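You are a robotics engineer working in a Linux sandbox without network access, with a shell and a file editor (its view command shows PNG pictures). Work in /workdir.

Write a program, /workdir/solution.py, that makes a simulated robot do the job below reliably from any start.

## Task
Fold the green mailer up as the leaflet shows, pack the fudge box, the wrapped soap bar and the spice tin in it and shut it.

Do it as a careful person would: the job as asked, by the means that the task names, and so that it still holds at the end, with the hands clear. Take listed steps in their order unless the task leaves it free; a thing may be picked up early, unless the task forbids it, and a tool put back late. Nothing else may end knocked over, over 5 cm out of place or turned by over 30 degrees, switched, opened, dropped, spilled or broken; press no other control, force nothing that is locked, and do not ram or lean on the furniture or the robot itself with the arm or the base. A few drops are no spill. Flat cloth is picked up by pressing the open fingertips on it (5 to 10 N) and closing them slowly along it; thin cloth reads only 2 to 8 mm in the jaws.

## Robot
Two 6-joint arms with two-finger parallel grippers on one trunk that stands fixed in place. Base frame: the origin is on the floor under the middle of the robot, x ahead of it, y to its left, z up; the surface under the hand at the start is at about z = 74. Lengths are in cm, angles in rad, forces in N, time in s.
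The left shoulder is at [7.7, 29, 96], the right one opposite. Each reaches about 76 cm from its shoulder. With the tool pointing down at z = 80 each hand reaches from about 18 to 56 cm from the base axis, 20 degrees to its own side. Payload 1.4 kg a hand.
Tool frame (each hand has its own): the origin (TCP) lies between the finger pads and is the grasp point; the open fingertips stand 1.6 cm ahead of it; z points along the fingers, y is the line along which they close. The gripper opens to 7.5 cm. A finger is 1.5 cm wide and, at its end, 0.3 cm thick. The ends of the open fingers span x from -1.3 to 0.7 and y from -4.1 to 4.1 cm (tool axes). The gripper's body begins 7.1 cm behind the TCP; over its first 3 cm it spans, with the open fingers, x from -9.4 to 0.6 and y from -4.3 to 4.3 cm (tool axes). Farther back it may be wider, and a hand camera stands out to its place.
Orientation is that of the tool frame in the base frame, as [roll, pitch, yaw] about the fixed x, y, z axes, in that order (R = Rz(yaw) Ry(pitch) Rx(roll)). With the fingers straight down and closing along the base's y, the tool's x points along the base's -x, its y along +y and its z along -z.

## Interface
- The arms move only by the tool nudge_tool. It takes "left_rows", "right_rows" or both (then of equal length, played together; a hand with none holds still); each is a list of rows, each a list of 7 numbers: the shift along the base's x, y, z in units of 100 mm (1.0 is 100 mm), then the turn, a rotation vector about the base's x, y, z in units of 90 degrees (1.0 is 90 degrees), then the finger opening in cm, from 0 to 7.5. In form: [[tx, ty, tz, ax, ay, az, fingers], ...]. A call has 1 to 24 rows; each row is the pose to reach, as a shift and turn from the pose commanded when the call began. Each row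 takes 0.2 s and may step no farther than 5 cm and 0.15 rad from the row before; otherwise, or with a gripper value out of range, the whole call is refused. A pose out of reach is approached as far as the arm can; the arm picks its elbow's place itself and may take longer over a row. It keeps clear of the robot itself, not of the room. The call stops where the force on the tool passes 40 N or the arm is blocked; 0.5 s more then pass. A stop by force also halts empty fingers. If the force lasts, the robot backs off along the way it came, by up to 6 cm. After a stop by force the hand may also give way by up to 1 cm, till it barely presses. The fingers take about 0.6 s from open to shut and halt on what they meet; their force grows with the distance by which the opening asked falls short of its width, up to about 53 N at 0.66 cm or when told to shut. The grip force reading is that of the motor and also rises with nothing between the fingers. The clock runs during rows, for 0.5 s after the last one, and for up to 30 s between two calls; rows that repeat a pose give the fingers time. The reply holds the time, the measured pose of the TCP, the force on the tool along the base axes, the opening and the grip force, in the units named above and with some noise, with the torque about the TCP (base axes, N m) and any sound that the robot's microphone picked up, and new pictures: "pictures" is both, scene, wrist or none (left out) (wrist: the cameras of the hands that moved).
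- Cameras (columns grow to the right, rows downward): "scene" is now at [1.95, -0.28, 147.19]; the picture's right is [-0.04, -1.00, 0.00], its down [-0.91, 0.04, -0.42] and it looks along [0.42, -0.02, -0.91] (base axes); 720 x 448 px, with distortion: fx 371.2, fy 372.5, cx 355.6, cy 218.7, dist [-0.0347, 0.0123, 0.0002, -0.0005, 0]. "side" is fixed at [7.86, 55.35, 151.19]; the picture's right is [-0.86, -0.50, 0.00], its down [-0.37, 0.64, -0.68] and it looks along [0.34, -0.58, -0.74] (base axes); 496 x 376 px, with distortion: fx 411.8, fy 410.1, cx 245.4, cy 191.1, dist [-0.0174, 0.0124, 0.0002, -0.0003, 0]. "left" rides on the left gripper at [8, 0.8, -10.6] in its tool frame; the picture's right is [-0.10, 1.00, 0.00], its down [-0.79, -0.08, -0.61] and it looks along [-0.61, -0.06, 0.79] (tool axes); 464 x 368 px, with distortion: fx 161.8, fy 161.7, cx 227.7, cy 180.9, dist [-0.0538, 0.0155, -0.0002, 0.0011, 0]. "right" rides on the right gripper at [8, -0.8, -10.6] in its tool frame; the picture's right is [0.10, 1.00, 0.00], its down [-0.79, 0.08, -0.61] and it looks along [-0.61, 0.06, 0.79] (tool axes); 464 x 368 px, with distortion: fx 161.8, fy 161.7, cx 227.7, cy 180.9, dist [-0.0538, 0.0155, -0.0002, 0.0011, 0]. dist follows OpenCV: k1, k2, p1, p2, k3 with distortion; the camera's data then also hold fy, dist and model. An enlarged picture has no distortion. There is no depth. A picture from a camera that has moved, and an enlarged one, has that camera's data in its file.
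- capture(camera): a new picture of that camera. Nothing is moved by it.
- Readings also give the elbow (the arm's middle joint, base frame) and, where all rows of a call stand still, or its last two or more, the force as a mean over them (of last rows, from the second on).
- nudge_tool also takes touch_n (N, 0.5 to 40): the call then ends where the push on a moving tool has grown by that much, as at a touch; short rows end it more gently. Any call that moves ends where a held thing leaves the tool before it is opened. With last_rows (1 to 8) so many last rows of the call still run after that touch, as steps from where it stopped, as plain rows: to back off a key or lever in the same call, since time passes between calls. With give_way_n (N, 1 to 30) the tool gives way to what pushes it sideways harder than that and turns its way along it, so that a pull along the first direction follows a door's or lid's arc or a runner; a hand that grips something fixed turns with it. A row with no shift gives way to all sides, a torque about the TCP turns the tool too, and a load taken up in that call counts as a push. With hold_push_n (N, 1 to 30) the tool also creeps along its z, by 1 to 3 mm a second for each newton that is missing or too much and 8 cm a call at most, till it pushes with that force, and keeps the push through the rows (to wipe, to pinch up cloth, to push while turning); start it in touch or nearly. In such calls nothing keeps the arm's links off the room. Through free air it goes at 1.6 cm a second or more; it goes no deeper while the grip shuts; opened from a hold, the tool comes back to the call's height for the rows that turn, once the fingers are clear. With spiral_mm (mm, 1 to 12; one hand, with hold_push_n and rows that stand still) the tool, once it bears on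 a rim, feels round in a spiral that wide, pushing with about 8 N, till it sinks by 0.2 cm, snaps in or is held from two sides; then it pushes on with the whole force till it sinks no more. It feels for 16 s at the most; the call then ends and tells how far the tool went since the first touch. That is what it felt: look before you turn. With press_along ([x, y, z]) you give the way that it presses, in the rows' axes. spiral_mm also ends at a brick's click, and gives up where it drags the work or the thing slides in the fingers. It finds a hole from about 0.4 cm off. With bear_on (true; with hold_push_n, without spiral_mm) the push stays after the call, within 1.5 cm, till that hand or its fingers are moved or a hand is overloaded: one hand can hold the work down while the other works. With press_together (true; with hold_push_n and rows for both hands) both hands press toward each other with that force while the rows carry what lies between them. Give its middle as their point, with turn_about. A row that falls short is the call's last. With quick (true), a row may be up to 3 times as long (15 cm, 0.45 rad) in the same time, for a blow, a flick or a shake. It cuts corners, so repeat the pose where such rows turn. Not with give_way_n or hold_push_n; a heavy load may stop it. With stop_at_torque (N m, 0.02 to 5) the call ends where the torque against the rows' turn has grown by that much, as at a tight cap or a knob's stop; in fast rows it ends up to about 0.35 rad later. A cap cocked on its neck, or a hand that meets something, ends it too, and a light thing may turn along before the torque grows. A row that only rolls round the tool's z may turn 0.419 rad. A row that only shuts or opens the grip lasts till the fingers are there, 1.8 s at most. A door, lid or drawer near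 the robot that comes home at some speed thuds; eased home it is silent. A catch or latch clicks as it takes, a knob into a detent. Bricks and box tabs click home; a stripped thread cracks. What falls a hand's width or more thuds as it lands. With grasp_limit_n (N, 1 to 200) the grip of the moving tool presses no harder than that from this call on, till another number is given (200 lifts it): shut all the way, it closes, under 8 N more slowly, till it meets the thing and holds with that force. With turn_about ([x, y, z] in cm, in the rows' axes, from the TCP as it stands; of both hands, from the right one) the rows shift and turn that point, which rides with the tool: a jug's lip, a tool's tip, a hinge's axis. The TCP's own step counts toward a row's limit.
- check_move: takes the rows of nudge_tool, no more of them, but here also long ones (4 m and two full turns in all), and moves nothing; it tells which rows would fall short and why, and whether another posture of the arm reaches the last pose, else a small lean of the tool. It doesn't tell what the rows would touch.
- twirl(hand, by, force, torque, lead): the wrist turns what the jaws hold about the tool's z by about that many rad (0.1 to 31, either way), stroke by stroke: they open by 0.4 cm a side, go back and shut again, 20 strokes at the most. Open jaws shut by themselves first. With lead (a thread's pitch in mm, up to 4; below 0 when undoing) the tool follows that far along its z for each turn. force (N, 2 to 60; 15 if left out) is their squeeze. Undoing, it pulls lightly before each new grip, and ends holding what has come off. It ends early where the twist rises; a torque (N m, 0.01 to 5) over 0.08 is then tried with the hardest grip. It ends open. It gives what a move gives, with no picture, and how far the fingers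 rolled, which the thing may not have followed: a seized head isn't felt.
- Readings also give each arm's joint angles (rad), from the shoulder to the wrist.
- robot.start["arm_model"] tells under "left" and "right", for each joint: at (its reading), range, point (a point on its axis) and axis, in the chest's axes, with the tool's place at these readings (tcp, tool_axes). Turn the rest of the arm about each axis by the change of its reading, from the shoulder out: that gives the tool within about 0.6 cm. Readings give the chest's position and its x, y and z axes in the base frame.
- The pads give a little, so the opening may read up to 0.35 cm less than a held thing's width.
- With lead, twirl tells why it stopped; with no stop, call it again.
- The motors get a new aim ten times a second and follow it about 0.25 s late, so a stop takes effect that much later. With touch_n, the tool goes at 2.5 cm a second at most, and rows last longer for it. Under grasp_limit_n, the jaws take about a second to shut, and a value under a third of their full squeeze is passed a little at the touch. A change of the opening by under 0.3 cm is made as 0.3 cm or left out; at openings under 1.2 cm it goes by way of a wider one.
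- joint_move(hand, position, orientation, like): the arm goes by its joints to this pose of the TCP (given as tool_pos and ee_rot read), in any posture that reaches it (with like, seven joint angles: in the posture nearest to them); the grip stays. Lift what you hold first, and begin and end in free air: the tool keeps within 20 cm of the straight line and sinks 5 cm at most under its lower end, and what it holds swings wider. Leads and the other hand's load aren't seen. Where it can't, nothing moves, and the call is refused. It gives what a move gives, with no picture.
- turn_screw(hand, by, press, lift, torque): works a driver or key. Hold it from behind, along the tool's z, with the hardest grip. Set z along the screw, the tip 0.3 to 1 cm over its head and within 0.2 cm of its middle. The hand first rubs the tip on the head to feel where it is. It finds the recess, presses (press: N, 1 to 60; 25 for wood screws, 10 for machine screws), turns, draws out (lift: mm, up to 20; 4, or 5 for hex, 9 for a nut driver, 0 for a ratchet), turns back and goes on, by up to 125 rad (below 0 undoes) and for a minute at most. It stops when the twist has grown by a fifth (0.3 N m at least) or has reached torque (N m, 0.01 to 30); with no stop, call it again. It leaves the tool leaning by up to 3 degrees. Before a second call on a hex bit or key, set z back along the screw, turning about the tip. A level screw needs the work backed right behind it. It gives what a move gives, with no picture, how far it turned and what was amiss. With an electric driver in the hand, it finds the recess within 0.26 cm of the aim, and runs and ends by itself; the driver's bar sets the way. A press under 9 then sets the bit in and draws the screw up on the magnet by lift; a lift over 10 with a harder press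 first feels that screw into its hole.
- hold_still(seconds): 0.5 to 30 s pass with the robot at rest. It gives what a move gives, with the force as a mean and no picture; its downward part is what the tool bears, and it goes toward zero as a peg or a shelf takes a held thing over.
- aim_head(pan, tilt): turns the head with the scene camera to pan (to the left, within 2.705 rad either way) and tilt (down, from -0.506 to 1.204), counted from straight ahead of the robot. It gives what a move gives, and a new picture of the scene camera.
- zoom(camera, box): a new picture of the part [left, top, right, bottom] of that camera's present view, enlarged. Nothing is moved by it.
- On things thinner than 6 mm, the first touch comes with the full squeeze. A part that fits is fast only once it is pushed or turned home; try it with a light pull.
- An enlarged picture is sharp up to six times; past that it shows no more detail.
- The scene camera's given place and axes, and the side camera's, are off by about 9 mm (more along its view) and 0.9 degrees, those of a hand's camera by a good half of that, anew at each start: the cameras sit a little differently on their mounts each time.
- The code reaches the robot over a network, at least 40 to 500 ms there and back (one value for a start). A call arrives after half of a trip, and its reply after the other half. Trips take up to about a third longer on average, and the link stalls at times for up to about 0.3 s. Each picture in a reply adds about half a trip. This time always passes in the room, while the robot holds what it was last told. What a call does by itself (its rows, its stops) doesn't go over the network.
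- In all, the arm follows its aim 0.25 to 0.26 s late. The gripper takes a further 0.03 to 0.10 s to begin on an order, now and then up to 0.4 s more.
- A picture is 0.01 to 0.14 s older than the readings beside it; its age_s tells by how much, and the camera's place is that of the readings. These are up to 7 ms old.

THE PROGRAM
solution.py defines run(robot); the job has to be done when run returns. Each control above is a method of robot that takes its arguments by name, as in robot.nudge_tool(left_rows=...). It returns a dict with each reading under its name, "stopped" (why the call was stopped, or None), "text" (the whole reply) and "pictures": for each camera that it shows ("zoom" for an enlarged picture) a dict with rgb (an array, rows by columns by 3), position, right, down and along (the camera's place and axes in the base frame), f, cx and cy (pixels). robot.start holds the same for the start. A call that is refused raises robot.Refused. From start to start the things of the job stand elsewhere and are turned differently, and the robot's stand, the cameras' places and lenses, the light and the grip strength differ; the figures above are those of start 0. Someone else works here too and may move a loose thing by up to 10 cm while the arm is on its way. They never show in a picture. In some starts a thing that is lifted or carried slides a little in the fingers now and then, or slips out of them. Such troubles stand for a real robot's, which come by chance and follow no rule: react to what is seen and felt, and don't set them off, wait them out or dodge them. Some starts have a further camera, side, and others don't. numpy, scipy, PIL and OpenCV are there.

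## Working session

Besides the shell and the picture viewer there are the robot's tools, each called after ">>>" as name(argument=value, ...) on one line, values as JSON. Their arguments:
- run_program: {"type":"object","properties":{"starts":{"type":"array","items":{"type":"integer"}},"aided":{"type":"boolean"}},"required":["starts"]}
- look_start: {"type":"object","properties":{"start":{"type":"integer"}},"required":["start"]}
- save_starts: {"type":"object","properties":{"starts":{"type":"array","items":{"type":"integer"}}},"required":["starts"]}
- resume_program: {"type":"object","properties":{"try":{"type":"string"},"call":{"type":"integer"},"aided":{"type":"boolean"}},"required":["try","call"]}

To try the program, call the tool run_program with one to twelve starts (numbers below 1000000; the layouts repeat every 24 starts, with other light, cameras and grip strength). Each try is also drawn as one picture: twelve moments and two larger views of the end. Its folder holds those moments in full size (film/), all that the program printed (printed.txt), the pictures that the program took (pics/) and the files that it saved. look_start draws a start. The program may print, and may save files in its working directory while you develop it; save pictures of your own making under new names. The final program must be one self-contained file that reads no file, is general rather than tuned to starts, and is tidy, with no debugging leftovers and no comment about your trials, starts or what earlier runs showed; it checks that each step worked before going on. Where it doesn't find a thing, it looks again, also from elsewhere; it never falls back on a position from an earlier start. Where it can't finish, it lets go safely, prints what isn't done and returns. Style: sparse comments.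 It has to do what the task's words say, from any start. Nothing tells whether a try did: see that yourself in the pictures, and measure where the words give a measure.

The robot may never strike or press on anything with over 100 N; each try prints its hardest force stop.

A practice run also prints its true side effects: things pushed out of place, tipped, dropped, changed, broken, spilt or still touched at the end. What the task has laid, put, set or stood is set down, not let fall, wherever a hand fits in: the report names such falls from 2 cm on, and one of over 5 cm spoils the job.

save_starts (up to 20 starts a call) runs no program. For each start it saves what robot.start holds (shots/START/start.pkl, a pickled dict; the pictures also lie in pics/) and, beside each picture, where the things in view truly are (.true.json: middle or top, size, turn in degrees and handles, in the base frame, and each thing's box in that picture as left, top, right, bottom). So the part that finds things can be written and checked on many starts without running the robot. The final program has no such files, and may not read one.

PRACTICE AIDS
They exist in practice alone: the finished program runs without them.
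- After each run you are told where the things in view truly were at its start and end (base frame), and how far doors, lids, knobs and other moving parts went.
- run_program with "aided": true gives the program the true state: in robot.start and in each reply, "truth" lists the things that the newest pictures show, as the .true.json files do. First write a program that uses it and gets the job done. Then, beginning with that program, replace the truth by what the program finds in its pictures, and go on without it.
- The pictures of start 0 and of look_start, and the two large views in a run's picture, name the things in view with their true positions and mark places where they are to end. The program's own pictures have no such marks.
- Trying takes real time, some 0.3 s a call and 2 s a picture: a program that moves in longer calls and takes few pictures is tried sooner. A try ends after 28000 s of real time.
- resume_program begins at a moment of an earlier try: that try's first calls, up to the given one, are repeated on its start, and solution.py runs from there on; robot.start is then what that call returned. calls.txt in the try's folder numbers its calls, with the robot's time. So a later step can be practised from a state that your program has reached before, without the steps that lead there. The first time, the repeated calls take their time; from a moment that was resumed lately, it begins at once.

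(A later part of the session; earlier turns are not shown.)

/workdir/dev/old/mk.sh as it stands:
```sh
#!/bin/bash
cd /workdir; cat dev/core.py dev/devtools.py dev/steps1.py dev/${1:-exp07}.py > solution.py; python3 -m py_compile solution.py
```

```bash
cd /workdir; wc -l src/*.py; cat dev/mk.sh; cat dev/ed.py
```

```text
  334 src/a_motion.py
  166 src/b_model.py
  256 src/c_vision.py
  137 src/c_watch.py
  114 src/d_eyes.py
  186 src/e_poses.py
  724 src/f_job.py
 1917 total
#!/bin/bash
# mk.sh "python settings": builds the dev solution.py;  mk.sh final: builds the clean one
cd /workdir
if [ "$1" = final ]; then cat src/*.py > solution.py; else
( cat src/*.py; echo "MOCK, USE_TRUTH, GOODS_TRUTH, SPY_ZOOMS, RESUME, LAST = False, False, False, True, None, 99"; echo "$1"; cat dev/harness.py $2 ) > solution.py; fi
python3 -m py_compile solution.py
def sub(path, old, new, count=1):
    path = "/workdir/" + path; s = open(path).read(); assert old in s, old; open(path, "w").write(s.replace(old, new, count))
def between(path, a, b, new):
    path = "/workdir/" + path; s = open(path).read(); i = s.index(a); j = s.index(b, i) if b else len(s); open(path, "w").write(s[:i] + new + s[j:])
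```

```bash
cd /workdir; cat src/a_motion.py
```

```text
"""Folds the green mailer, packs the fudge, the soap and the tin in it, and shuts it."""
import copy
import re
from contextlib import suppress

import cv2
import numpy as np
from scipy import ndimage
from scipy.optimize import least_squares
from scipy.spatial.transform import Rotation

HANDS = ("left", "right")
SIDE = {"left": -1, "right": 1}
OTHER = {"left": "right", "right": "left"}
TABLE = 74.0
rad, ramp, norm = np.radians, np.interp, np.linalg.norm


class Stopped(Exception):
    """A move was cut short."""


class Stuck(Exception):
    """A step could not be done."""


def vec(*values):
    return np.array(values, float)


def unit(v):
    return np.asarray(v, float) / norm(v)


def turned(vector):
    return cv2.Rodrigues(np.asarray(vector, float))[0]


def rotvec(R):
    return Rotation.from_matrix(R).as_rotvec()


def rot(axis, degrees):
    return turned(unit(axis) * rad(degrees))


def cos_sin(degrees):
    return np.cos(rad(degrees)), np.sin(rad(degrees))


def frame(z, x):
    z = unit(z)
    x = unit(x - z * (x @ z))
    return np.stack([x, np.cross(z, x), z], 1)


def twist(point, axis):
    S = np.zeros((4, 4))
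    S[:3, :3] = np.cross(np.eye(3), axis)
    S[:3, 3] = np.cross(point, axis)
    return S


def swings(twists, angles):
    a = np.asarray(angles)[..., None, None]
    return np.eye(4) + np.sin(a) * twists + (1 - np.cos(a)) * (twists @ twists)


def carried(T, points):
    return (T[..., :3, :3] @ points[..., None])[..., 0] + T[..., :3, 3]


X, Y, Z = np.eye(3)
TCP, TIP, PALM, CAMERA = vec(0, 0, 0), vec(0, 0, 1.6), vec(0.6, 0, -7.1), vec(8, 0, -11.7)
HAND_CORNERS = vec((-9.4, -5, -9), (-9.4, 5, -9), (11, -4.4, -11.7), (11, 4.4, -11.7))


# ---------------------------------------------------------------- the arms

class Kinematics:
    JOINTS = [0, 1, 3, 4, 5, 6]

    def __init__(self, model, chest):
        self.at = np.array(model["at"])[self.JOINTS]
        self.low, self.high = np.array(model["range"])[self.JOINTS].T
        self.point = np.array(model["point"])[self.JOINTS] + chest
        self.axis = np.array([unit(model["axis"][i]) for i in self.JOINTS])
        self.tcp = np.array(model["tcp"]) + chest
        self.R = Rotation.from_matrix(np.array(model["tool_axes"]).T).as_matrix()
        self.twists = np.array([twist(p, a) for p, a in zip(self.point, self.axis)])

    def corrected(self, offsets, shift, tilt):
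        new, B, foot = copy.copy(self), turned([*tilt, 0]), self.point[0]
        new.at, new.axis, new.R = self.at - offsets, self.axis @ B.T, B @ self.R
        new.point, new.tcp = ((p - foot) @ B.T + foot + shift for p in (self.point, self.tcp))
        new.twists = np.array([twist(p, a) for p, a in zip(new.point, new.axis)])
        return new

    def links(self, q):
        T = swings(self.twists, q - self.at)
        for i in range(1, 6):
            T[..., i, :, :] = T[..., i - 1, :, :] @ T[..., i, :, :]
        return T

    def pose(self, q):
        T = self.links(q)[..., 5, :, :]
        return carried(T, self.tcp), T[..., :3, :3] @ self.R

    def jacobian(self, q, at=TCP):
        T = self.links(q)
        axes = (T[:, :3, :3] @ self.axis[..., None])[..., 0]
        return np.cross(axes, carried(T[5], self.tcp + self.R @ at) - carried(T, self.point)), axes

    def solve(self, p, R, q):
        """Joint angles for a pose, and by how much they miss it. Out of reach, the place counts more than the lean."""
        low, high = np.maximum(self.low + 0.04, [-9, -9, 0.35, -9, -9, -9]), self.high - 0.04
        for weight in [20] * 25 + [4] * 15:
            pq, Rq = self.pose(q)
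            turn = rotvec(R @ Rq.T)
            miss = norm(np.r_[p - pq, 20 * turn])
            if miss < 3e-3:
                break
            levers, axes = self.jacobian(q)
            J = np.r_[levers.T, weight * axes.T]
            for _ in range(2):
                step = J.T @ np.linalg.solve(J @ J.T + 0.5 * np.eye(6), np.r_[p - pq, weight * turn])
                J = J * np.where(step > 0, q < high, q > low)
            q = np.clip(q + step * min(1, 0.4 / (np.abs(step).max() + 1e-9)), low, high)
        return q, miss

    def reach(self, goal):
        """The joint angles for a goal, sought from a middling posture, and by how much they miss it."""
        ahead = goal.p - 20 * goal.R[:, 2] - self.point[0]
        home = self.point[3] - self.point[0]
        pan = np.arctan2(np.cross(home, ahead) @ self.axis[0], home[:2] @ ahead[:2])
        seeds = [vec(self.at[0] + pan, 0.5, 1.7, 1.0, 1.57, roll) for roll in (0, -1.4, 1.4)]
        return min((self.solve(goal.p, goal.R, q) for q in seeds), key=lambda found: round(found[1], 2))

    def spheres(self, q, grip, load=0):
        """Balls that fill the hand, a load of that radius in it, and the forearm."""
        balls = [(0, 0, 0.5, load)] if load else []
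        for z, back, thick in ((1.3, 0.9, 0.35), (0.2, 1.7, 0.5), (-1.2, 2.9, 0.75), (-2.6, 4.2, 1.1), (-4, 5.6, 1.6), (-5.6, 7.8, 2.3)):
            balls += [(x, side * (grip + thick) / 2, z, max(thick / 2, 0.4))
                      for x in np.linspace(0.4 - back, 0.2, int(back / 1.7) + 2) for side in (-1, 1)]
        wide = max(5, grip / 2 + 2.7) - 1.5
        balls += [(x, y, -8.6, 1.7) for x in np.linspace(-8.1, -0.7, 5) for y in np.linspace(-wide, wide, 4)]
        balls += [(-4.4, 0, z, 3.2) for z in (-12, -14.5, -17)] + [(x, 0, -12.8, 0.9) for x in (0, 2, 4, 6)] + [(8.7, 0, -11.7, 2.5)]
        balls, T = np.array(balls), self.links(q)
        hand = (balls[:, :3] @ self.R.T + self.tcp) @ T[..., 5, :3, :3].swapaxes(-1, -2) + T[..., 5, None, :3, 3]
        mix = np.zeros((9, 6))
        mix[:6, 2], mix[:6, 3] = np.linspace(1, 0, 6), np.linspace(0, 1, 6)
        mix[6:, 3], mix[6:, 4], mix[6:, 5] = (0.5, 0, 0), (0.5, 1, 0), (0, 0, 1)
        motor = carried(T[..., 4:5, :, :], self.point[4] + 3.2 * self.axis[4] * np.sign(self.axis[4] @ (self.point[4] - self.point[5])))
        return np.concatenate([hand, mix @ carried(T, self.point), motor], -2), np.r_[balls[:, 3], [4.2] * 9, 3.6]


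class Goal:
    """A pose of the TCP, a finger opening, and the force that the hand is to exert there."""

    def __init__(self, p, R, grip=None, force=(0, 0, 0), q=None):
        self.p, self.R, self.grip, self.force, self.q = np.asarray(p, float), R, grip, np.array(force, float), q

    def shifted(self, by):
        return Goal(self.p + by, self.R, self.grip)

    def raised(self, by):
        return self.shifted(Z * by)

    def backed(self, by):
        return self.shifted(-self.R[:, 2] * by)

    def slack(self):
        return self.shifted(0)

    def pushing(self, force):
        return Goal(self.p, self.R, self.grip, self.force + force)

    def opened(self, grip):
        return Goal(self.p, self.R, grip, self.force)


class Arm:
    """Turns wanted poses into commands that allow for the joints' friction and softness."""
    FRICTION = vec(0.005, 0.017, 0.014, 0.018, 0.018, 0.015)
    STIFFNESS = vec(80, 80, 80, 10, 10, 10) * 100

    def __init__(self, hand, start):
        self.hand, self.contact = hand, TIP
        self.nominal = self.kin = Kinematics(start["arm_model"][hand], np.array(start["chest position"]))
        self.read(start)
        self.rebase()
        self.grip = 7.5

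    def read(self, reply):
        h = self.hand
        self.reading = np.array(reply[h + "_tool_pos"], float), Rotation.from_euler("xyz", reply[h + "_ee_rot"]).as_matrix()
        self.joints, self.width = np.array(reply[h + "_joint angles"], float), reply[h + "_grip_width"]
        self.strain = norm(reply[h + "_wrist_force"])
        self.q = self.nominal.solve(*self.reading, self.joints[Kinematics.JOINTS])[0]

    def rebase(self):
        self.sent, self.want, self.lead, self.force = self.reading, self.q, np.zeros(6), np.zeros(3)
        self.adrift = True

    def point(self, at=TIP):
        p, R = self.kin.pose(self.q)
        return p + R @ at

    @property
    def here(self):
        return Goal(*self.kin.pose(self.q), self.grip)

    @property
    def shortfall(self):
        p, R = self.kin.pose(self.want)
        return p + R @ TIP - self.point()

    @property
    def exerted(self):
        """The force that the fingertips exert, judged by how far they fall short."""
        levers = self.kin.jacobian(self.q, TIP)[0]
        return self.force + np.linalg.solve(levers.T / self.STIFFNESS @ levers, self.shortfall)

    def path(self, goal, speed):
        """Joint angles and forces, row by row, from the last command to the goal."""
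        q, (p, R) = self.want, self.kin.pose(self.want)
        if goal.q is not None:
            probe = self.kin.pose(np.linspace(q, goal.q, 7))[0]
            n = int(max(norm(np.diff(probe, axis=0), axis=1).sum() / speed, np.abs(goal.q - q).max() / 0.1)) + 1
            qs = np.linspace(q, goal.q, n + 1)
        else:
            turn = rotvec(goal.R @ R.T)
            n = int(max(norm(goal.p - p) / speed, norm(turn) / 0.08, norm(goal.force - self.force) / 4)) + 1
            qs = [q]
            for s in np.arange(1, n + 1) / n:
                qs.append(self.kin.solve(p + (goal.p - p) * s, turned(turn * s) @ R, qs[-1])[0])
        return np.c_[qs, np.linspace(self.force, goal.force, n + 1)]

    def command(self, q, force, grip):
        self.lead = np.clip(self.lead + (q - self.want) * 4, np.minimum(-self.FRICTION, self.lead),
                            np.maximum(self.FRICTION, self.lead))
        self.want, self.force, self.grip = q, force, grip
        aim = q + self.lead + self.kin.jacobian(q, self.contact)[0] @ force / self.STIFFNESS
        p, R = self.nominal.pose(np.clip(aim, self.kin.low + 0.01, self.kin.high - 0.01))
        x, _, z = p + R @ CAMERA
        return p + X * max(0, ramp(z, [94, 100], [ramp(abs(R[0, 1]), [0.7, 0.95], [19, 20.5]), 10]) - x), R, grip

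    def correction(self):
        error = self.want - self.q
        held, way = self.nominal.solve(*self.sent, self.q)[0] - self.q, np.sign(error)
        self.lead = np.where(np.abs(error) > 0.002, way * np.clip(held * way, 0.85 * self.FRICTION, 0.05), held - error)
        return self.command(self.want, self.force, self.grip)


class Body:
    def __init__(self, robot):
        self.robot, self.heard = robot, ""
        self.arm = {h: Arm(h, robot.start) for h in HANDS}

    def move(self, ways, speed=2.5, rest=0, **options):
        """Runs each hand through its goals; the hands reach their n-th goals together."""
        rows = {h: [] for h in ways}
        for i in range(max(map(len, ways.values()))):
            goals = {h: way[min(i, len(way) - 1)] for h, way in ways.items()}
            paths = {h: self.arm[h].path(goal, speed) for h, goal in goals.items()}
            n = max(map(len, paths.values())) - 1
            for h, path in paths.items():
                arm, grip = self.arm[h], goals[h].grip
                grips = np.linspace(arm.grip, arm.grip if grip is None else grip, n + 1)
                states = np.array([ramp(np.linspace(0, len(path) - 1, n + 1), range(len(path)), c) for c in path.T]).T
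                rows[h] += [arm.command(state[:6], state[6:], g) for state, g in zip(states[1:], grips[1:])]
        self.play({h: seq + seq[-1:] * rest for h, seq in rows.items()}, **options)

    def settle(self, *hands):
        for _ in range(2):
            off = [h for h in hands if norm(self.arm[h].shortfall) > 0.15]
            self.play({h: [self.arm[h].correction()] * 2 for h in off})

    def anchor(self, h):
        """A stop leaves the commanded pose only roughly known; a move by joints sets it outright."""
        arm, (p, R) = self.arm[h], self.arm[h].sent
        try:
            arm.read(self.robot.joint_move(hand=h, position=p.tolist(), like=arm.joints.tolist(),
                                           orientation=Rotation.from_matrix(R).as_euler("xyz").tolist()))
            arm.adrift = False
        except self.robot.Refused:
            pass

    def fingers(self, grips, rest=3, **options):
        for h, grip in grips.items():
            self.arm[h].grip = grip
        self.play({h: [self.arm[h].sent + (grip,)] * rest for h, grip in grips.items()}, **options)

    def play(self, rows, carrying=False, **options):
        """Plays rows of commanded poses. Unless the hand is carrying, card that leaves the fingers is no loss."""
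        self.heard = ""
        while any(rows.values()):
            rows, args = self.shortened(rows), dict(options)
            for h, seq in rows.items():
                p0, R0 = self.arm[h].sent
                args[h + "_rows"] = [[*map(float, (p - p0) / 10), *map(float, rotvec(R @ R0.T) / (np.pi / 2)), float(grip)]
                                     for p, R, grip in seq[:24]]
                self.arm[h].sent = seq[:24][-1][:2]
            reply = self.robot.nudge_tool(**args)
            self.heard += reply["text"]
            for arm in self.arm.values():
                arm.read(reply)
            played, lost = 24, re.search(r"stopped in row (\d+).*left the tool", reply["text"])
            short = [h for h in rows if h + " hand out of reach" in reply["text"]]
            if lost and not carrying:
                played, count = int(lost.group(1)) - 1, max(map(len, rows.values()))
                for h, arm in self.arm.items():
                    rows.setdefault(h, [arm.sent + (arm.grip,)] * count)
                    arm.sent, arm.adrift = arm.reading, True
            elif reply["stopped"] or short:
                for h in HANDS if reply["stopped"] else short:
                    self.arm[h].rebase()
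                raise Stopped(reply["stopped"] or "out of reach")
            rows = {h: seq[played:] for h, seq in rows.items()}

    def shortened(self, rows):
        """The same rows, with more put in wherever a step would be too long."""
        out, last = {h: [] for h in rows}, {h: self.arm[h].sent for h in rows}
        for step in zip(*rows.values()):
            step = dict(zip(rows, step))
            turn = {h: rotvec(step[h][1] @ last[h][1].T) for h in rows}
            n = 1 + int(max(max(norm(step[h][0] - last[h][0]) / 4.8, norm(turn[h]) / 0.145) for h in rows))
            for h, (p, R, grip) in step.items():
                p0, R0 = last[h]
                out[h] += [(p0 + (p - p0) * s, turned(turn[h] * s) @ R0, grip) for s in np.arange(1, n + 1) / n]
                last[h] = (p, R)
        return out
```

```bash
cd /workdir; cat src/b_model.py src/e_poses.py
```

```text
# ---------------------------------------------------------------- the mailer
# Its axes: u along it to the right, v toward the lid, z up. Each panel has its parent, a point and
# the direction of its crease, and its outline on the flat blank. The base's own fold is how far it
# rocks back under the lid's weight.

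def blank_panels():
    def mirrored(half):
        return half + [(-u, v) for u, v in half[::-1]]

    notch = [(1.05 * np.cos(a), -11.8 + 1.05 * np.sin(a)) for a in rad([72, 36, 0])]
    panels = {
        "base": (None, (0, 5.65), (-1, 0), mirrored([(9.8, -5.65), (9.8, 5.65)])),
        "front": ("base", (0, -5.65), (-1, 0), mirrored(notch + [(9.5, -11.8), (9.5, -5.65)])),
        "back": ("base", (0, 5.65), (1, 0), mirrored([(9.5, 5.65), (9.5, 11.75)])),
        "lid": ("back", (0, 11.75), (1, 0), mirrored([(8.73, 11.75), (8.73, 22.8)])),
        "flap": ("lid", (0, 22.8), (1, 0), mirrored([(8.26, 22.8), (8.26, 26.2), (7.9, 27.25), (7.2, 27.95), (6.2, 28.3)])),
    }
    ear = [(9.5, 6.1), (14.3, 6.1), (14.76, 6.55), (14.76, 9.98), (12.25, 11.4), (9.5, 11.62)]
    wing = [(8.73, 11.95), (10.15, 12.5), (11.25, 13.2), (12.35, 14.35), (13.3, 15.7), (13.93, 16.85), (13.93, 20.28), (8.73, 22.17)]
    for h, s in SIDE.items():
        for name, parent, outline in (
                ("outer", "base", [(9.8, -5.8), (15.93, -5.8), (15.93, 5.8), (9.8, 5.8)]),
                ("top", h + " outer", [(15.93, -5.42), (16.57, -5.42), (16.57, 5.42), (15.93, 5.42)]),
                ("inner", h + " top", [(16.57, -5.39), (22.56, -5.07), (22.56, 5.07), (16.57, 5.39)]),
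                ("front ear", "front", [(u, -v) for u, v in ear[::-1]]), ("back ear", "back", ear), ("wing", "lid", wing)):
            panels[h + " " + name] = (parent, (s * outline[0][0], 0), (0, -s), [(s * u, v) for u, v in outline[::s]])
    return panels


CARD = 0.3
PANELS = blank_panels()
NAMES = list(PANELS)
PARENTS = [NAMES.index(p[0] or "base") for p in PANELS.values()]
HINGES = np.array([twist(vec(*p[1], 0), vec(*p[2], 0)) for p in PANELS.values()])
OUTLINES = [np.array(p[3]) for p in PANELS.values()]
SIDE_PARTS = ("outer", "top", "inner", "front ear", "back ear")
WINGS = [h + " wing" for h in HANDS]


def panel_map():
    """Which panel covers each millimetre of the blank (-1: none)."""
    cells = np.full((640, 640), -1, np.int16)
    for i, outline in enumerate(OUTLINES):
        cv2.fillPoly(cells, [np.round((outline[:, ::-1] + 32) * 80).astype(np.int32)], i, shift=3)
    return cells


PANEL_MAP = panel_map()


def panel_at(uv):
    cell = np.clip(uv * 10 + 320.5, 0, 639).astype(int)
    return PANEL_MAP[cell[..., 0], cell[..., 1]]


def placements(states):
    """The panels' frames for states of x, y, turn and the creases' folds (cm and degrees)."""
    T = swings(HINGES, rad(states[..., 3:]))
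    T[..., 0, :, :] = swings(twist(TCP, Z), rad(states[..., 2] - 90)) @ T[..., 0, :, :]
    T[..., 0, :2, 3] += states[..., :2]
    T[..., 0, 2, 3] += TABLE + CARD / 2
    for i in range(1, len(NAMES)):
        T[..., i, :, :] = T[..., PARENTS[i], :, :] @ T[..., i, :, :]
    return T


class Mailer:
    """Where the mailer lies, and how far each crease is folded."""

    def __init__(self, state):
        self.state = np.r_[state, np.zeros(len(NAMES) + 3 - len(state))]
        self.x, self.y, self.turn = self.state[:3]
        self.origin, self.R = vec(self.x, self.y, TABLE), rot(Z, self.turn - 90)

    def __getitem__(self, crease):
        return self.state[NAMES.index(crease) + 3]

    def roll(self, h):
        return self[h + " top"] + self[h + " inner"]

    @property
    def latched(self):
        return [h for h in HANDS if self[h + " outer"] > 78 and self.roll(h) > 160]

    def folded(self, folds):
        return Mailer(np.r_[self.state[:3], [folds.get(name, self[name]) for name in NAMES]])

    def at(self, x, y, turn=0):
        return Mailer(np.r_[x, y, turn, self.state[3:]])

    def pitched(self, degrees, lift):
        """Tipped over its back crease, or for a negative angle over its front crease."""
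        new, pivot, R = copy.copy(self), Y * np.copysign(5.65, degrees), rot(X, -degrees)
        new.origin, new.R = self.point(pivot - R @ pivot + Z * lift), self.R @ R
        return new

    def point(self, local):
        return self.origin + local @ self.R.T

    def local(self, point, hand="right"):
        return (point - self.origin) @ self.R * vec(SIDE[hand], 1, 1)

    def surface(self):
        uv = np.mgrid[-23:23:0.6, -12:29:0.6].reshape(2, -1).T
        panel = panel_at(uv)
        return carried(placements(self.state)[panel], np.c_[uv, np.zeros(len(uv))])[panel >= 0]

    def goal(self, hand, point, z, x, grip=None, force=(0, 0, 0), at=TIP):
        """Brings the tool's point `at` to a point. It is given for the right hand; the left gets the mirror image."""
        mirror = vec(SIDE[hand], 1, 1)
        R = self.R @ frame(mirror * z, mirror * x)
        return Goal(self.point(mirror * point) - R @ (at * vec(1, SIDE[hand], 1)), R, grip, self.R @ (mirror * force))


# ---------------------------------------------------------------- ways through free air

class Room:
    """Distances to the table, the robot's front, some points and some balls."""
    CORNER, CELLS = vec(8, -64, TABLE), (80, 128, 44)

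    def __init__(self, points, balls=((), ())):
        free = np.ones(self.CELLS, bool)
        cells = np.round(points - self.CORNER).astype(int)
        free[tuple(cells[((cells >= 0) & (cells < self.CELLS)).all(1)].T)] = False
        for centre, radius in zip(*balls):
            low, high = (np.clip(centre - self.CORNER + way * radius + 0.5, 0, self.CELLS).astype(int) for way in (-1, 1))
            block = tuple(map(slice, low, high))
            free[block] &= norm(np.moveaxis(np.mgrid[block], 0, -1) + self.CORNER - centre, axis=-1) > radius
        self.distance = ndimage.distance_transform_edt(free).astype(np.float32) - 0.2

    def clearance(self, points):
        cells = np.clip(points - self.CORNER + 0.5, 0, np.array(self.CELLS) - 1).astype(int)
        front = np.maximum(points[..., 0] - 14.5, points[..., 2] - 90)
        beyond = np.maximum(points[..., 2] - TABLE - self.CELLS[2], 0)
        return np.minimum(self.distance[cells[..., 0], cells[..., 1], cells[..., 2]] + beyond,
                          np.minimum(points[..., 2] - TABLE + 0.7, front))

    def route(self, arm, goal, load=0):
        """Goals that take the arm to a goal: straight by its joints if that is clear, else by two postures on the way."""
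        kin, grip = arm.kin, max(arm.grip, goal.grip)
        start, end = arm.want, kin.reach(goal)[0]
        blend = np.array([ramp(np.linspace(0, 3, 37), range(4), row) for row in np.eye(4)]).T

        def costs(vias):
            nodes = np.concatenate([np.tile(start, (len(vias), 1, 1)), vias, np.tile(end, (len(vias), 1, 1))], 1)
            points, radii = kin.spheres(blend @ nodes, grip, load)
            danger = np.maximum(2.4 + 0.3 * radii - (self.clearance(points) - radii), 0).max(-1) ** 3
            steps = norm(np.diff(points[:, :, ::6], axis=1), axis=-1).max(-1)
            return steps.sum(-1), (steps * 2 * (danger[:, 1:] + danger[:, :-1])).sum(-1)

        best = np.linspace(start, end, 4)[1:3]
        if costs(best[None])[1][0] < 6:
            return [Goal(goal.p, goal.R, goal.grip, q=end)]
        outward = -Y * SIDE[arm.hand]
        near = [[q] + [kin.solve(p + shift, R, q)[0] for shift in
                       (-7 * R[:, 2], 9 * Z, 10 * outward + 4 * Z, 6 * Z - 7 * X, 16 * outward + 10 * Z - 5 * X)]
                for q in (start, end) for p, R in [kin.pose(q)]]
        vias = np.array([best] + [[a, b] for a in near[0] for b in near[1]])
        noise, low = np.random.default_rng(0), np.maximum(kin.low + 0.06, [-9, -9, 0.5, -9, -9, -9])
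        for spread in np.geomspace(0.25, 0.04, 9):
            kept = vias[np.argsort(sum(costs(vias)))[:4]]
            changes = noise.normal(size=(10, 4, 2, 6)) * (noise.random((10, 4, 2, 6)) < 0.5) * vec(0.5, 0.6, 0.7, 1, 1, 1.5)
            vias = np.r_[kept, np.clip(kept + spread * changes, low, kin.high - 0.06).reshape(-1, 2, 6)]
        return [Goal(*kin.pose(q), opening, q=q) for q, opening in zip((*vias[np.argmin(sum(costs(vias)))], end), (grip, grip, goal.grip))]


# ---------------------------------------------------------------- where the fingers go
# Each is a goal for hand h at mailer m, written for the right hand in the mailer's axes.

FRONT, OUTWARD = -Y, X
LID_HINGE, LID_LENGTH = vec(0, 5.65, 6.25), 11.05


def lean(tilt, bearing=0):
    """The fingers' way for a hand that leans by tilt: at bearing 0 outward, at 90 toward the robot."""
    (c, s), (out, front) = cos_sin(tilt), cos_sin(bearing)
    return -vec(s * out, -s * front, c)


def slant(out, front):
    return -vec(np.tan(rad(out)), -np.tan(rad(front)), 1)


def tilted(out, front):
    R = rot(Y, out) @ rot(X, front)
    return -R[:, 2], -R[:, 1]


def finger(grip, which):
    return vec(0, which * grip / 2, 1.6)


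def panel_axes(flat, inner, fold):
    """The way along a panel and its inner normal, once it is folded from these."""
    c, s = cos_sin(fold)
    return flat * c + inner * s, inner * c - flat * s


def at_side_edge(m, h, fold, u, z, push, lift):
    along, normal = panel_axes(OUTWARD, Z, fold)
    aslant = rot(Z, 9)
    return m.goal(h, vec(u - 6.4, 0, z) + 6.4 * along, aslant @ slant(min(15, 85 - fold), -9), aslant @ FRONT, 7.5,
                  normal * lift - along * push, finger(7.5, -1))


def round_inner_wall(m, h, depth, grip, slope, front):
    along = panel_axes(OUTWARD, Z, slope)[0]
    return m.goal(h, vec(16.5, 0, CARD) + along * (6 - depth), panel_axes(-along, Y, front)[0], FRONT, grip)


def at_front_wall(m, h, fold, gain, gap=0):
    """The front finger's pad lifts the wall by its edge, and later its tip pushes on the face."""
    along, normal = panel_axes(FRONT, Z, fold)
    front, grip = ramp(fold, [60, 150], [18, 8]), ramp(fold, [50, 100], [7.5, 4])
    below = np.clip(6.3 * np.sin(rad(m["front"])) - 0.15, 0.3, 1.6)
    tip = along * 6.3 + below * slant(0, front) if fold < 72 else along * 4.65 - normal * 0.2
    force = normal * gain * ramp(fold - m["front"], [0, 15, 60, 80], [0, 4.2, 4.5, 5.5]) - along * ramp(fold, [30, 60], [6, 0])
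    return m.goal(h, vec(5, -5.65 - gap, 0.15) + tip, slant(ramp(fold, [20, 110], [14, 27]), front), OUTWARD, grip,
                  force, finger(grip, 1))


def under_lid(m, h, fold, gain, r, u, gap=0):
    along, normal = panel_axes(Y, Z, fold)
    tip = vec(u, 5.65, 0.15) + along * r - normal * (ramp(fold, [20, 70, 110], [2.6, 1.2, 0.6]) + gap)
    way = lean(ramp(fold, [20, 70, 120, 160], [58, 55, 40, 25]), ramp(fold, [20, 60, 110, 150], [5, -10, -10, 0]))
    return m.goal(h, np.maximum(tip, (-99, -99, 1.5)), way, FRONT, 0, normal * gain * 27 / r)


def on_back_wall(m, h, fold, r, press):
    return m.goal(h, vec(3, 5.65, 0.5) + panel_axes(Y, Z, fold)[0] * r, slant(15, -3), FRONT, 0, -press * Z)


def at_ear(m, h, wall, fold, gain, gap=0):
    back = wall == "back"
    give = ramp(fold, [0, 20, 60, 100, 140, 175], [0, 3, 3, 0, -6, -14]) * (gain > 0)
    up, inner = panel_axes(Y if back else FRONT, Z, m[wall] + give)
    along, normal = panel_axes(OUTWARD, inner, fold)
    tip = (vec(9.5, 5.65 if back else -5.65, 0.15) + up * (ramp(fold, [90, 150], [2.2, 1.5]) + 0.4 * back)
           + along * ramp(fold, [0, 40, 100, 150], [3.4, 2.8, 2.8, 3.5]) - normal * (0.6 + gap))
    if back:
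        tilt, bearing, roll = (ramp(fold, [20, 45, 60, 80, 100, 140, 160], row) for row in (
            [55, 50, 45, 45, 45, 45, 45], [-6, 25, 48, 65, 72, 76, 76], [8, 10, 5, 15, 35, 52, 55]))
        z = lean(tilt, bearing)
        x = rot(-z, roll) @ frame(z, rot(Z, -bearing) @ FRONT)[:, 0]
    else:
        z = slant(ramp(fold, [-30, 0, 90], [5, 10, 25]), ramp(fold, [0, 90, 170], [10, 12, 5]))
        x = rot(Z, np.clip(fold, 30, 90)) @ -OUTWARD
    return m.goal(h, tip, z, x, 0, normal * gain * ramp(fold, [60, 130, 175], [1.3, 2, 3]))


def round_ear(m, h, wall, fold, grip, press=0, u=9.7):
    back = wall == "back"
    up, inner = panel_axes(Y if back else FRONT, Z, fold)
    tilt = 40 - 0.7 * (92 - fold) if back else 18 + 0.7 * (92 - fold)
    return m.goal(h, vec(u, 5.65 if back else -5.65, 0.15) + up * 2.6 + inner * 3.7, *tilted(0, tilt), grip, -press * Z, TCP)


def lifting_side(m, h, fold, slope, r, grip, lift=0):
    along, normal = panel_axes(OUTWARD, Z, fold)
    tip = vec(9.8, 0, 0.15) + along * 6.77 + panel_axes(OUTWARD, Z, slope)[0] * r
    return m.goal(h, tip, *tilted(90 - slope, 25), grip, normal * lift)


def rolling_side(m, h, u, z, out, grip, push=0, press=0):
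    """The outer finger stands the outer wall up while the inner one rolls the inner wall over."""
    return m.goal(h, vec(u, ramp(out, [28, 55], [3.1, 1.5]), z), *tilted(out, ramp(out, [0, 28, 55], [49, 42, 30])), grip,
                  vec(-push, 0, -press), finger(grip, -1))


def astride_side(m, h, back, grip, press=0):
    return m.goal(h, vec(9.55, 3.1, 2), *tilted(0, 49), grip).backed(back).pushing(-press * Z)


def astride_front(m, h, grip):
    return m.goal(h, vec(3.2, -5.65, 3.8), slant(18, 4), OUTWARD, grip)


def on_ridge(m, h, z, press, inward=0):
    return m.goal(h, vec(9.4 - inward / 20, -4.1, z), *tilted(-inward, 56), 1.5, -press * Z, PALM)


def round_lid(m, h, fold, u, ahead, grip, r=6.8, pull=0):
    """From the side, with the front fingertip that far ahead of the lid."""
    up, inner = panel_axes(Z, FRONT, fold)
    return m.goal(h, LID_HINGE + OUTWARD * u + up * r + inner * ahead, panel_axes(-up, -OUTWARD, 58)[0], up, grip,
                  (inner - up) * pull, finger(grip, -1))


def round_wing(m, h, fold, tilt, grip, r=4):
    up, inner = panel_axes(Z, FRONT, lid_tilt(m))
    along = panel_axes(OUTWARD, inner, fold)[0]
    return m.goal(h, LID_HINGE + OUTWARD * 8.73 + up * 7.2 + along * r, panel_axes(-up, -along, tilt)[0], along, grip, at=TCP)


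def lid_tilt(m):
    return m["back"] + m["lid"] - 90


def on_outside(lid, r, flap=0, s=0):
    """A point on the outside of the lid, or of its flap."""
    along, inner = panel_axes(Z, FRONT, lid + flap)
    return LID_HINGE + OUTWARD * 1.5 + panel_axes(Z, FRONT, lid)[0] * r + along * s - inner * 0.15


def from_top(tilt, out):
    return panel_axes(-panel_axes(Z, FRONT, tilt)[0], -OUTWARD, out)[0], OUTWARD


def at_flap(m, h, lid, fold, tilt, grip, s, force, at):
    return m.goal(h, on_outside(lid, LID_LENGTH, fold - lid, s), *from_top(tilt, 10), grip, force, at)


def over_corner(m, h, lid, flap, s, r, gap, press=0, push=0, least_tilt=0):
    """The front finger on the flap and the rear one on the lid."""
    front, inner = on_outside(lid, LID_LENGTH, flap, s), panel_axes(Z, FRONT, lid)[1]
    span = on_outside(lid, r) - front
    tilt = max(least_tilt, np.degrees(np.arctan2(span[2], span[1])))
    grip = min(7.5, span @ inner / (panel_axes(Y, Z, tilt)[0] @ inner) + gap)
    return m.goal(h, front, *from_top(tilt, 16), grip, vec(0, push, -press), finger(grip, 1))


def on_lid(m, h, lid, r, press=0, tilt=0, grip=7.5):
    return m.goal(h, on_outside(lid, r), *from_top(tilt, 10), grip, -press * Z, finger(grip, -1))


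def beside_box(m, h):
    return m.goal(h, (16, 0, 19), lean(55), OUTWARD, 0)


def parked(h):
    return Goal(vec(27, -40 * SIDE[h], 98), frame(-Z, -X), 0)


def round_good(kind, centre, axes, grip, tilt=24):
    """The hand leans along the first of the good's axes and closes along the second."""
    return Goal(centre + axes @ vec(0.5 if kind == "tin" else tilt / 18.5, 0, 1.1), axes @ frame(panel_axes(-Z, -X, tilt)[0], X), grip)


def grips_on(good, askew):
    """The grips from which a good can be laid in the mailer, or those that just serve to shift it."""
    tilts, sways, skews = ((24, 5, -14), (0, -10, 10), (0, -15, 15)) if askew else ([24], [0], [0])
    turns = range(0, 360, 30) if good.kind == "tin" else [turn + skew for turn in (0, 180) for skew in skews]
    return [round_good(good.kind, good.centre + Z * abs(sway) / 20, rot(Z, turn) @ good.axes @ rot(X, sway), 7.5, tilt)
            for sway in sways for tilt in tilts for turn in turns]


SIGHTS = [((12, 0, 10), lean(0), FRONT), ((22, 0, 7), lean(15), FRONT), ((14, -4, 12), tilted(45, 25)[0], FRONT),
          ((11, 3, 7), tilted(0, 49)[0], FRONT), ((12, -8, 14), slant(10, -10), FRONT), ((20, -8, 16), lean(10), FRONT - X),
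          ((11, 6, 10), lean(55, -10), FRONT), ((10, 3, 13), lean(58), Z), ((13, 2, 13), lean(55), OUTWARD),
          ((13, -3, 15), slant(16, 20), OUTWARD), ((15, -2, 9), tilted(0, 20)[0], OUTWARD), ((15, -4, 7), slant(18, 4), OUTWARD)]
```

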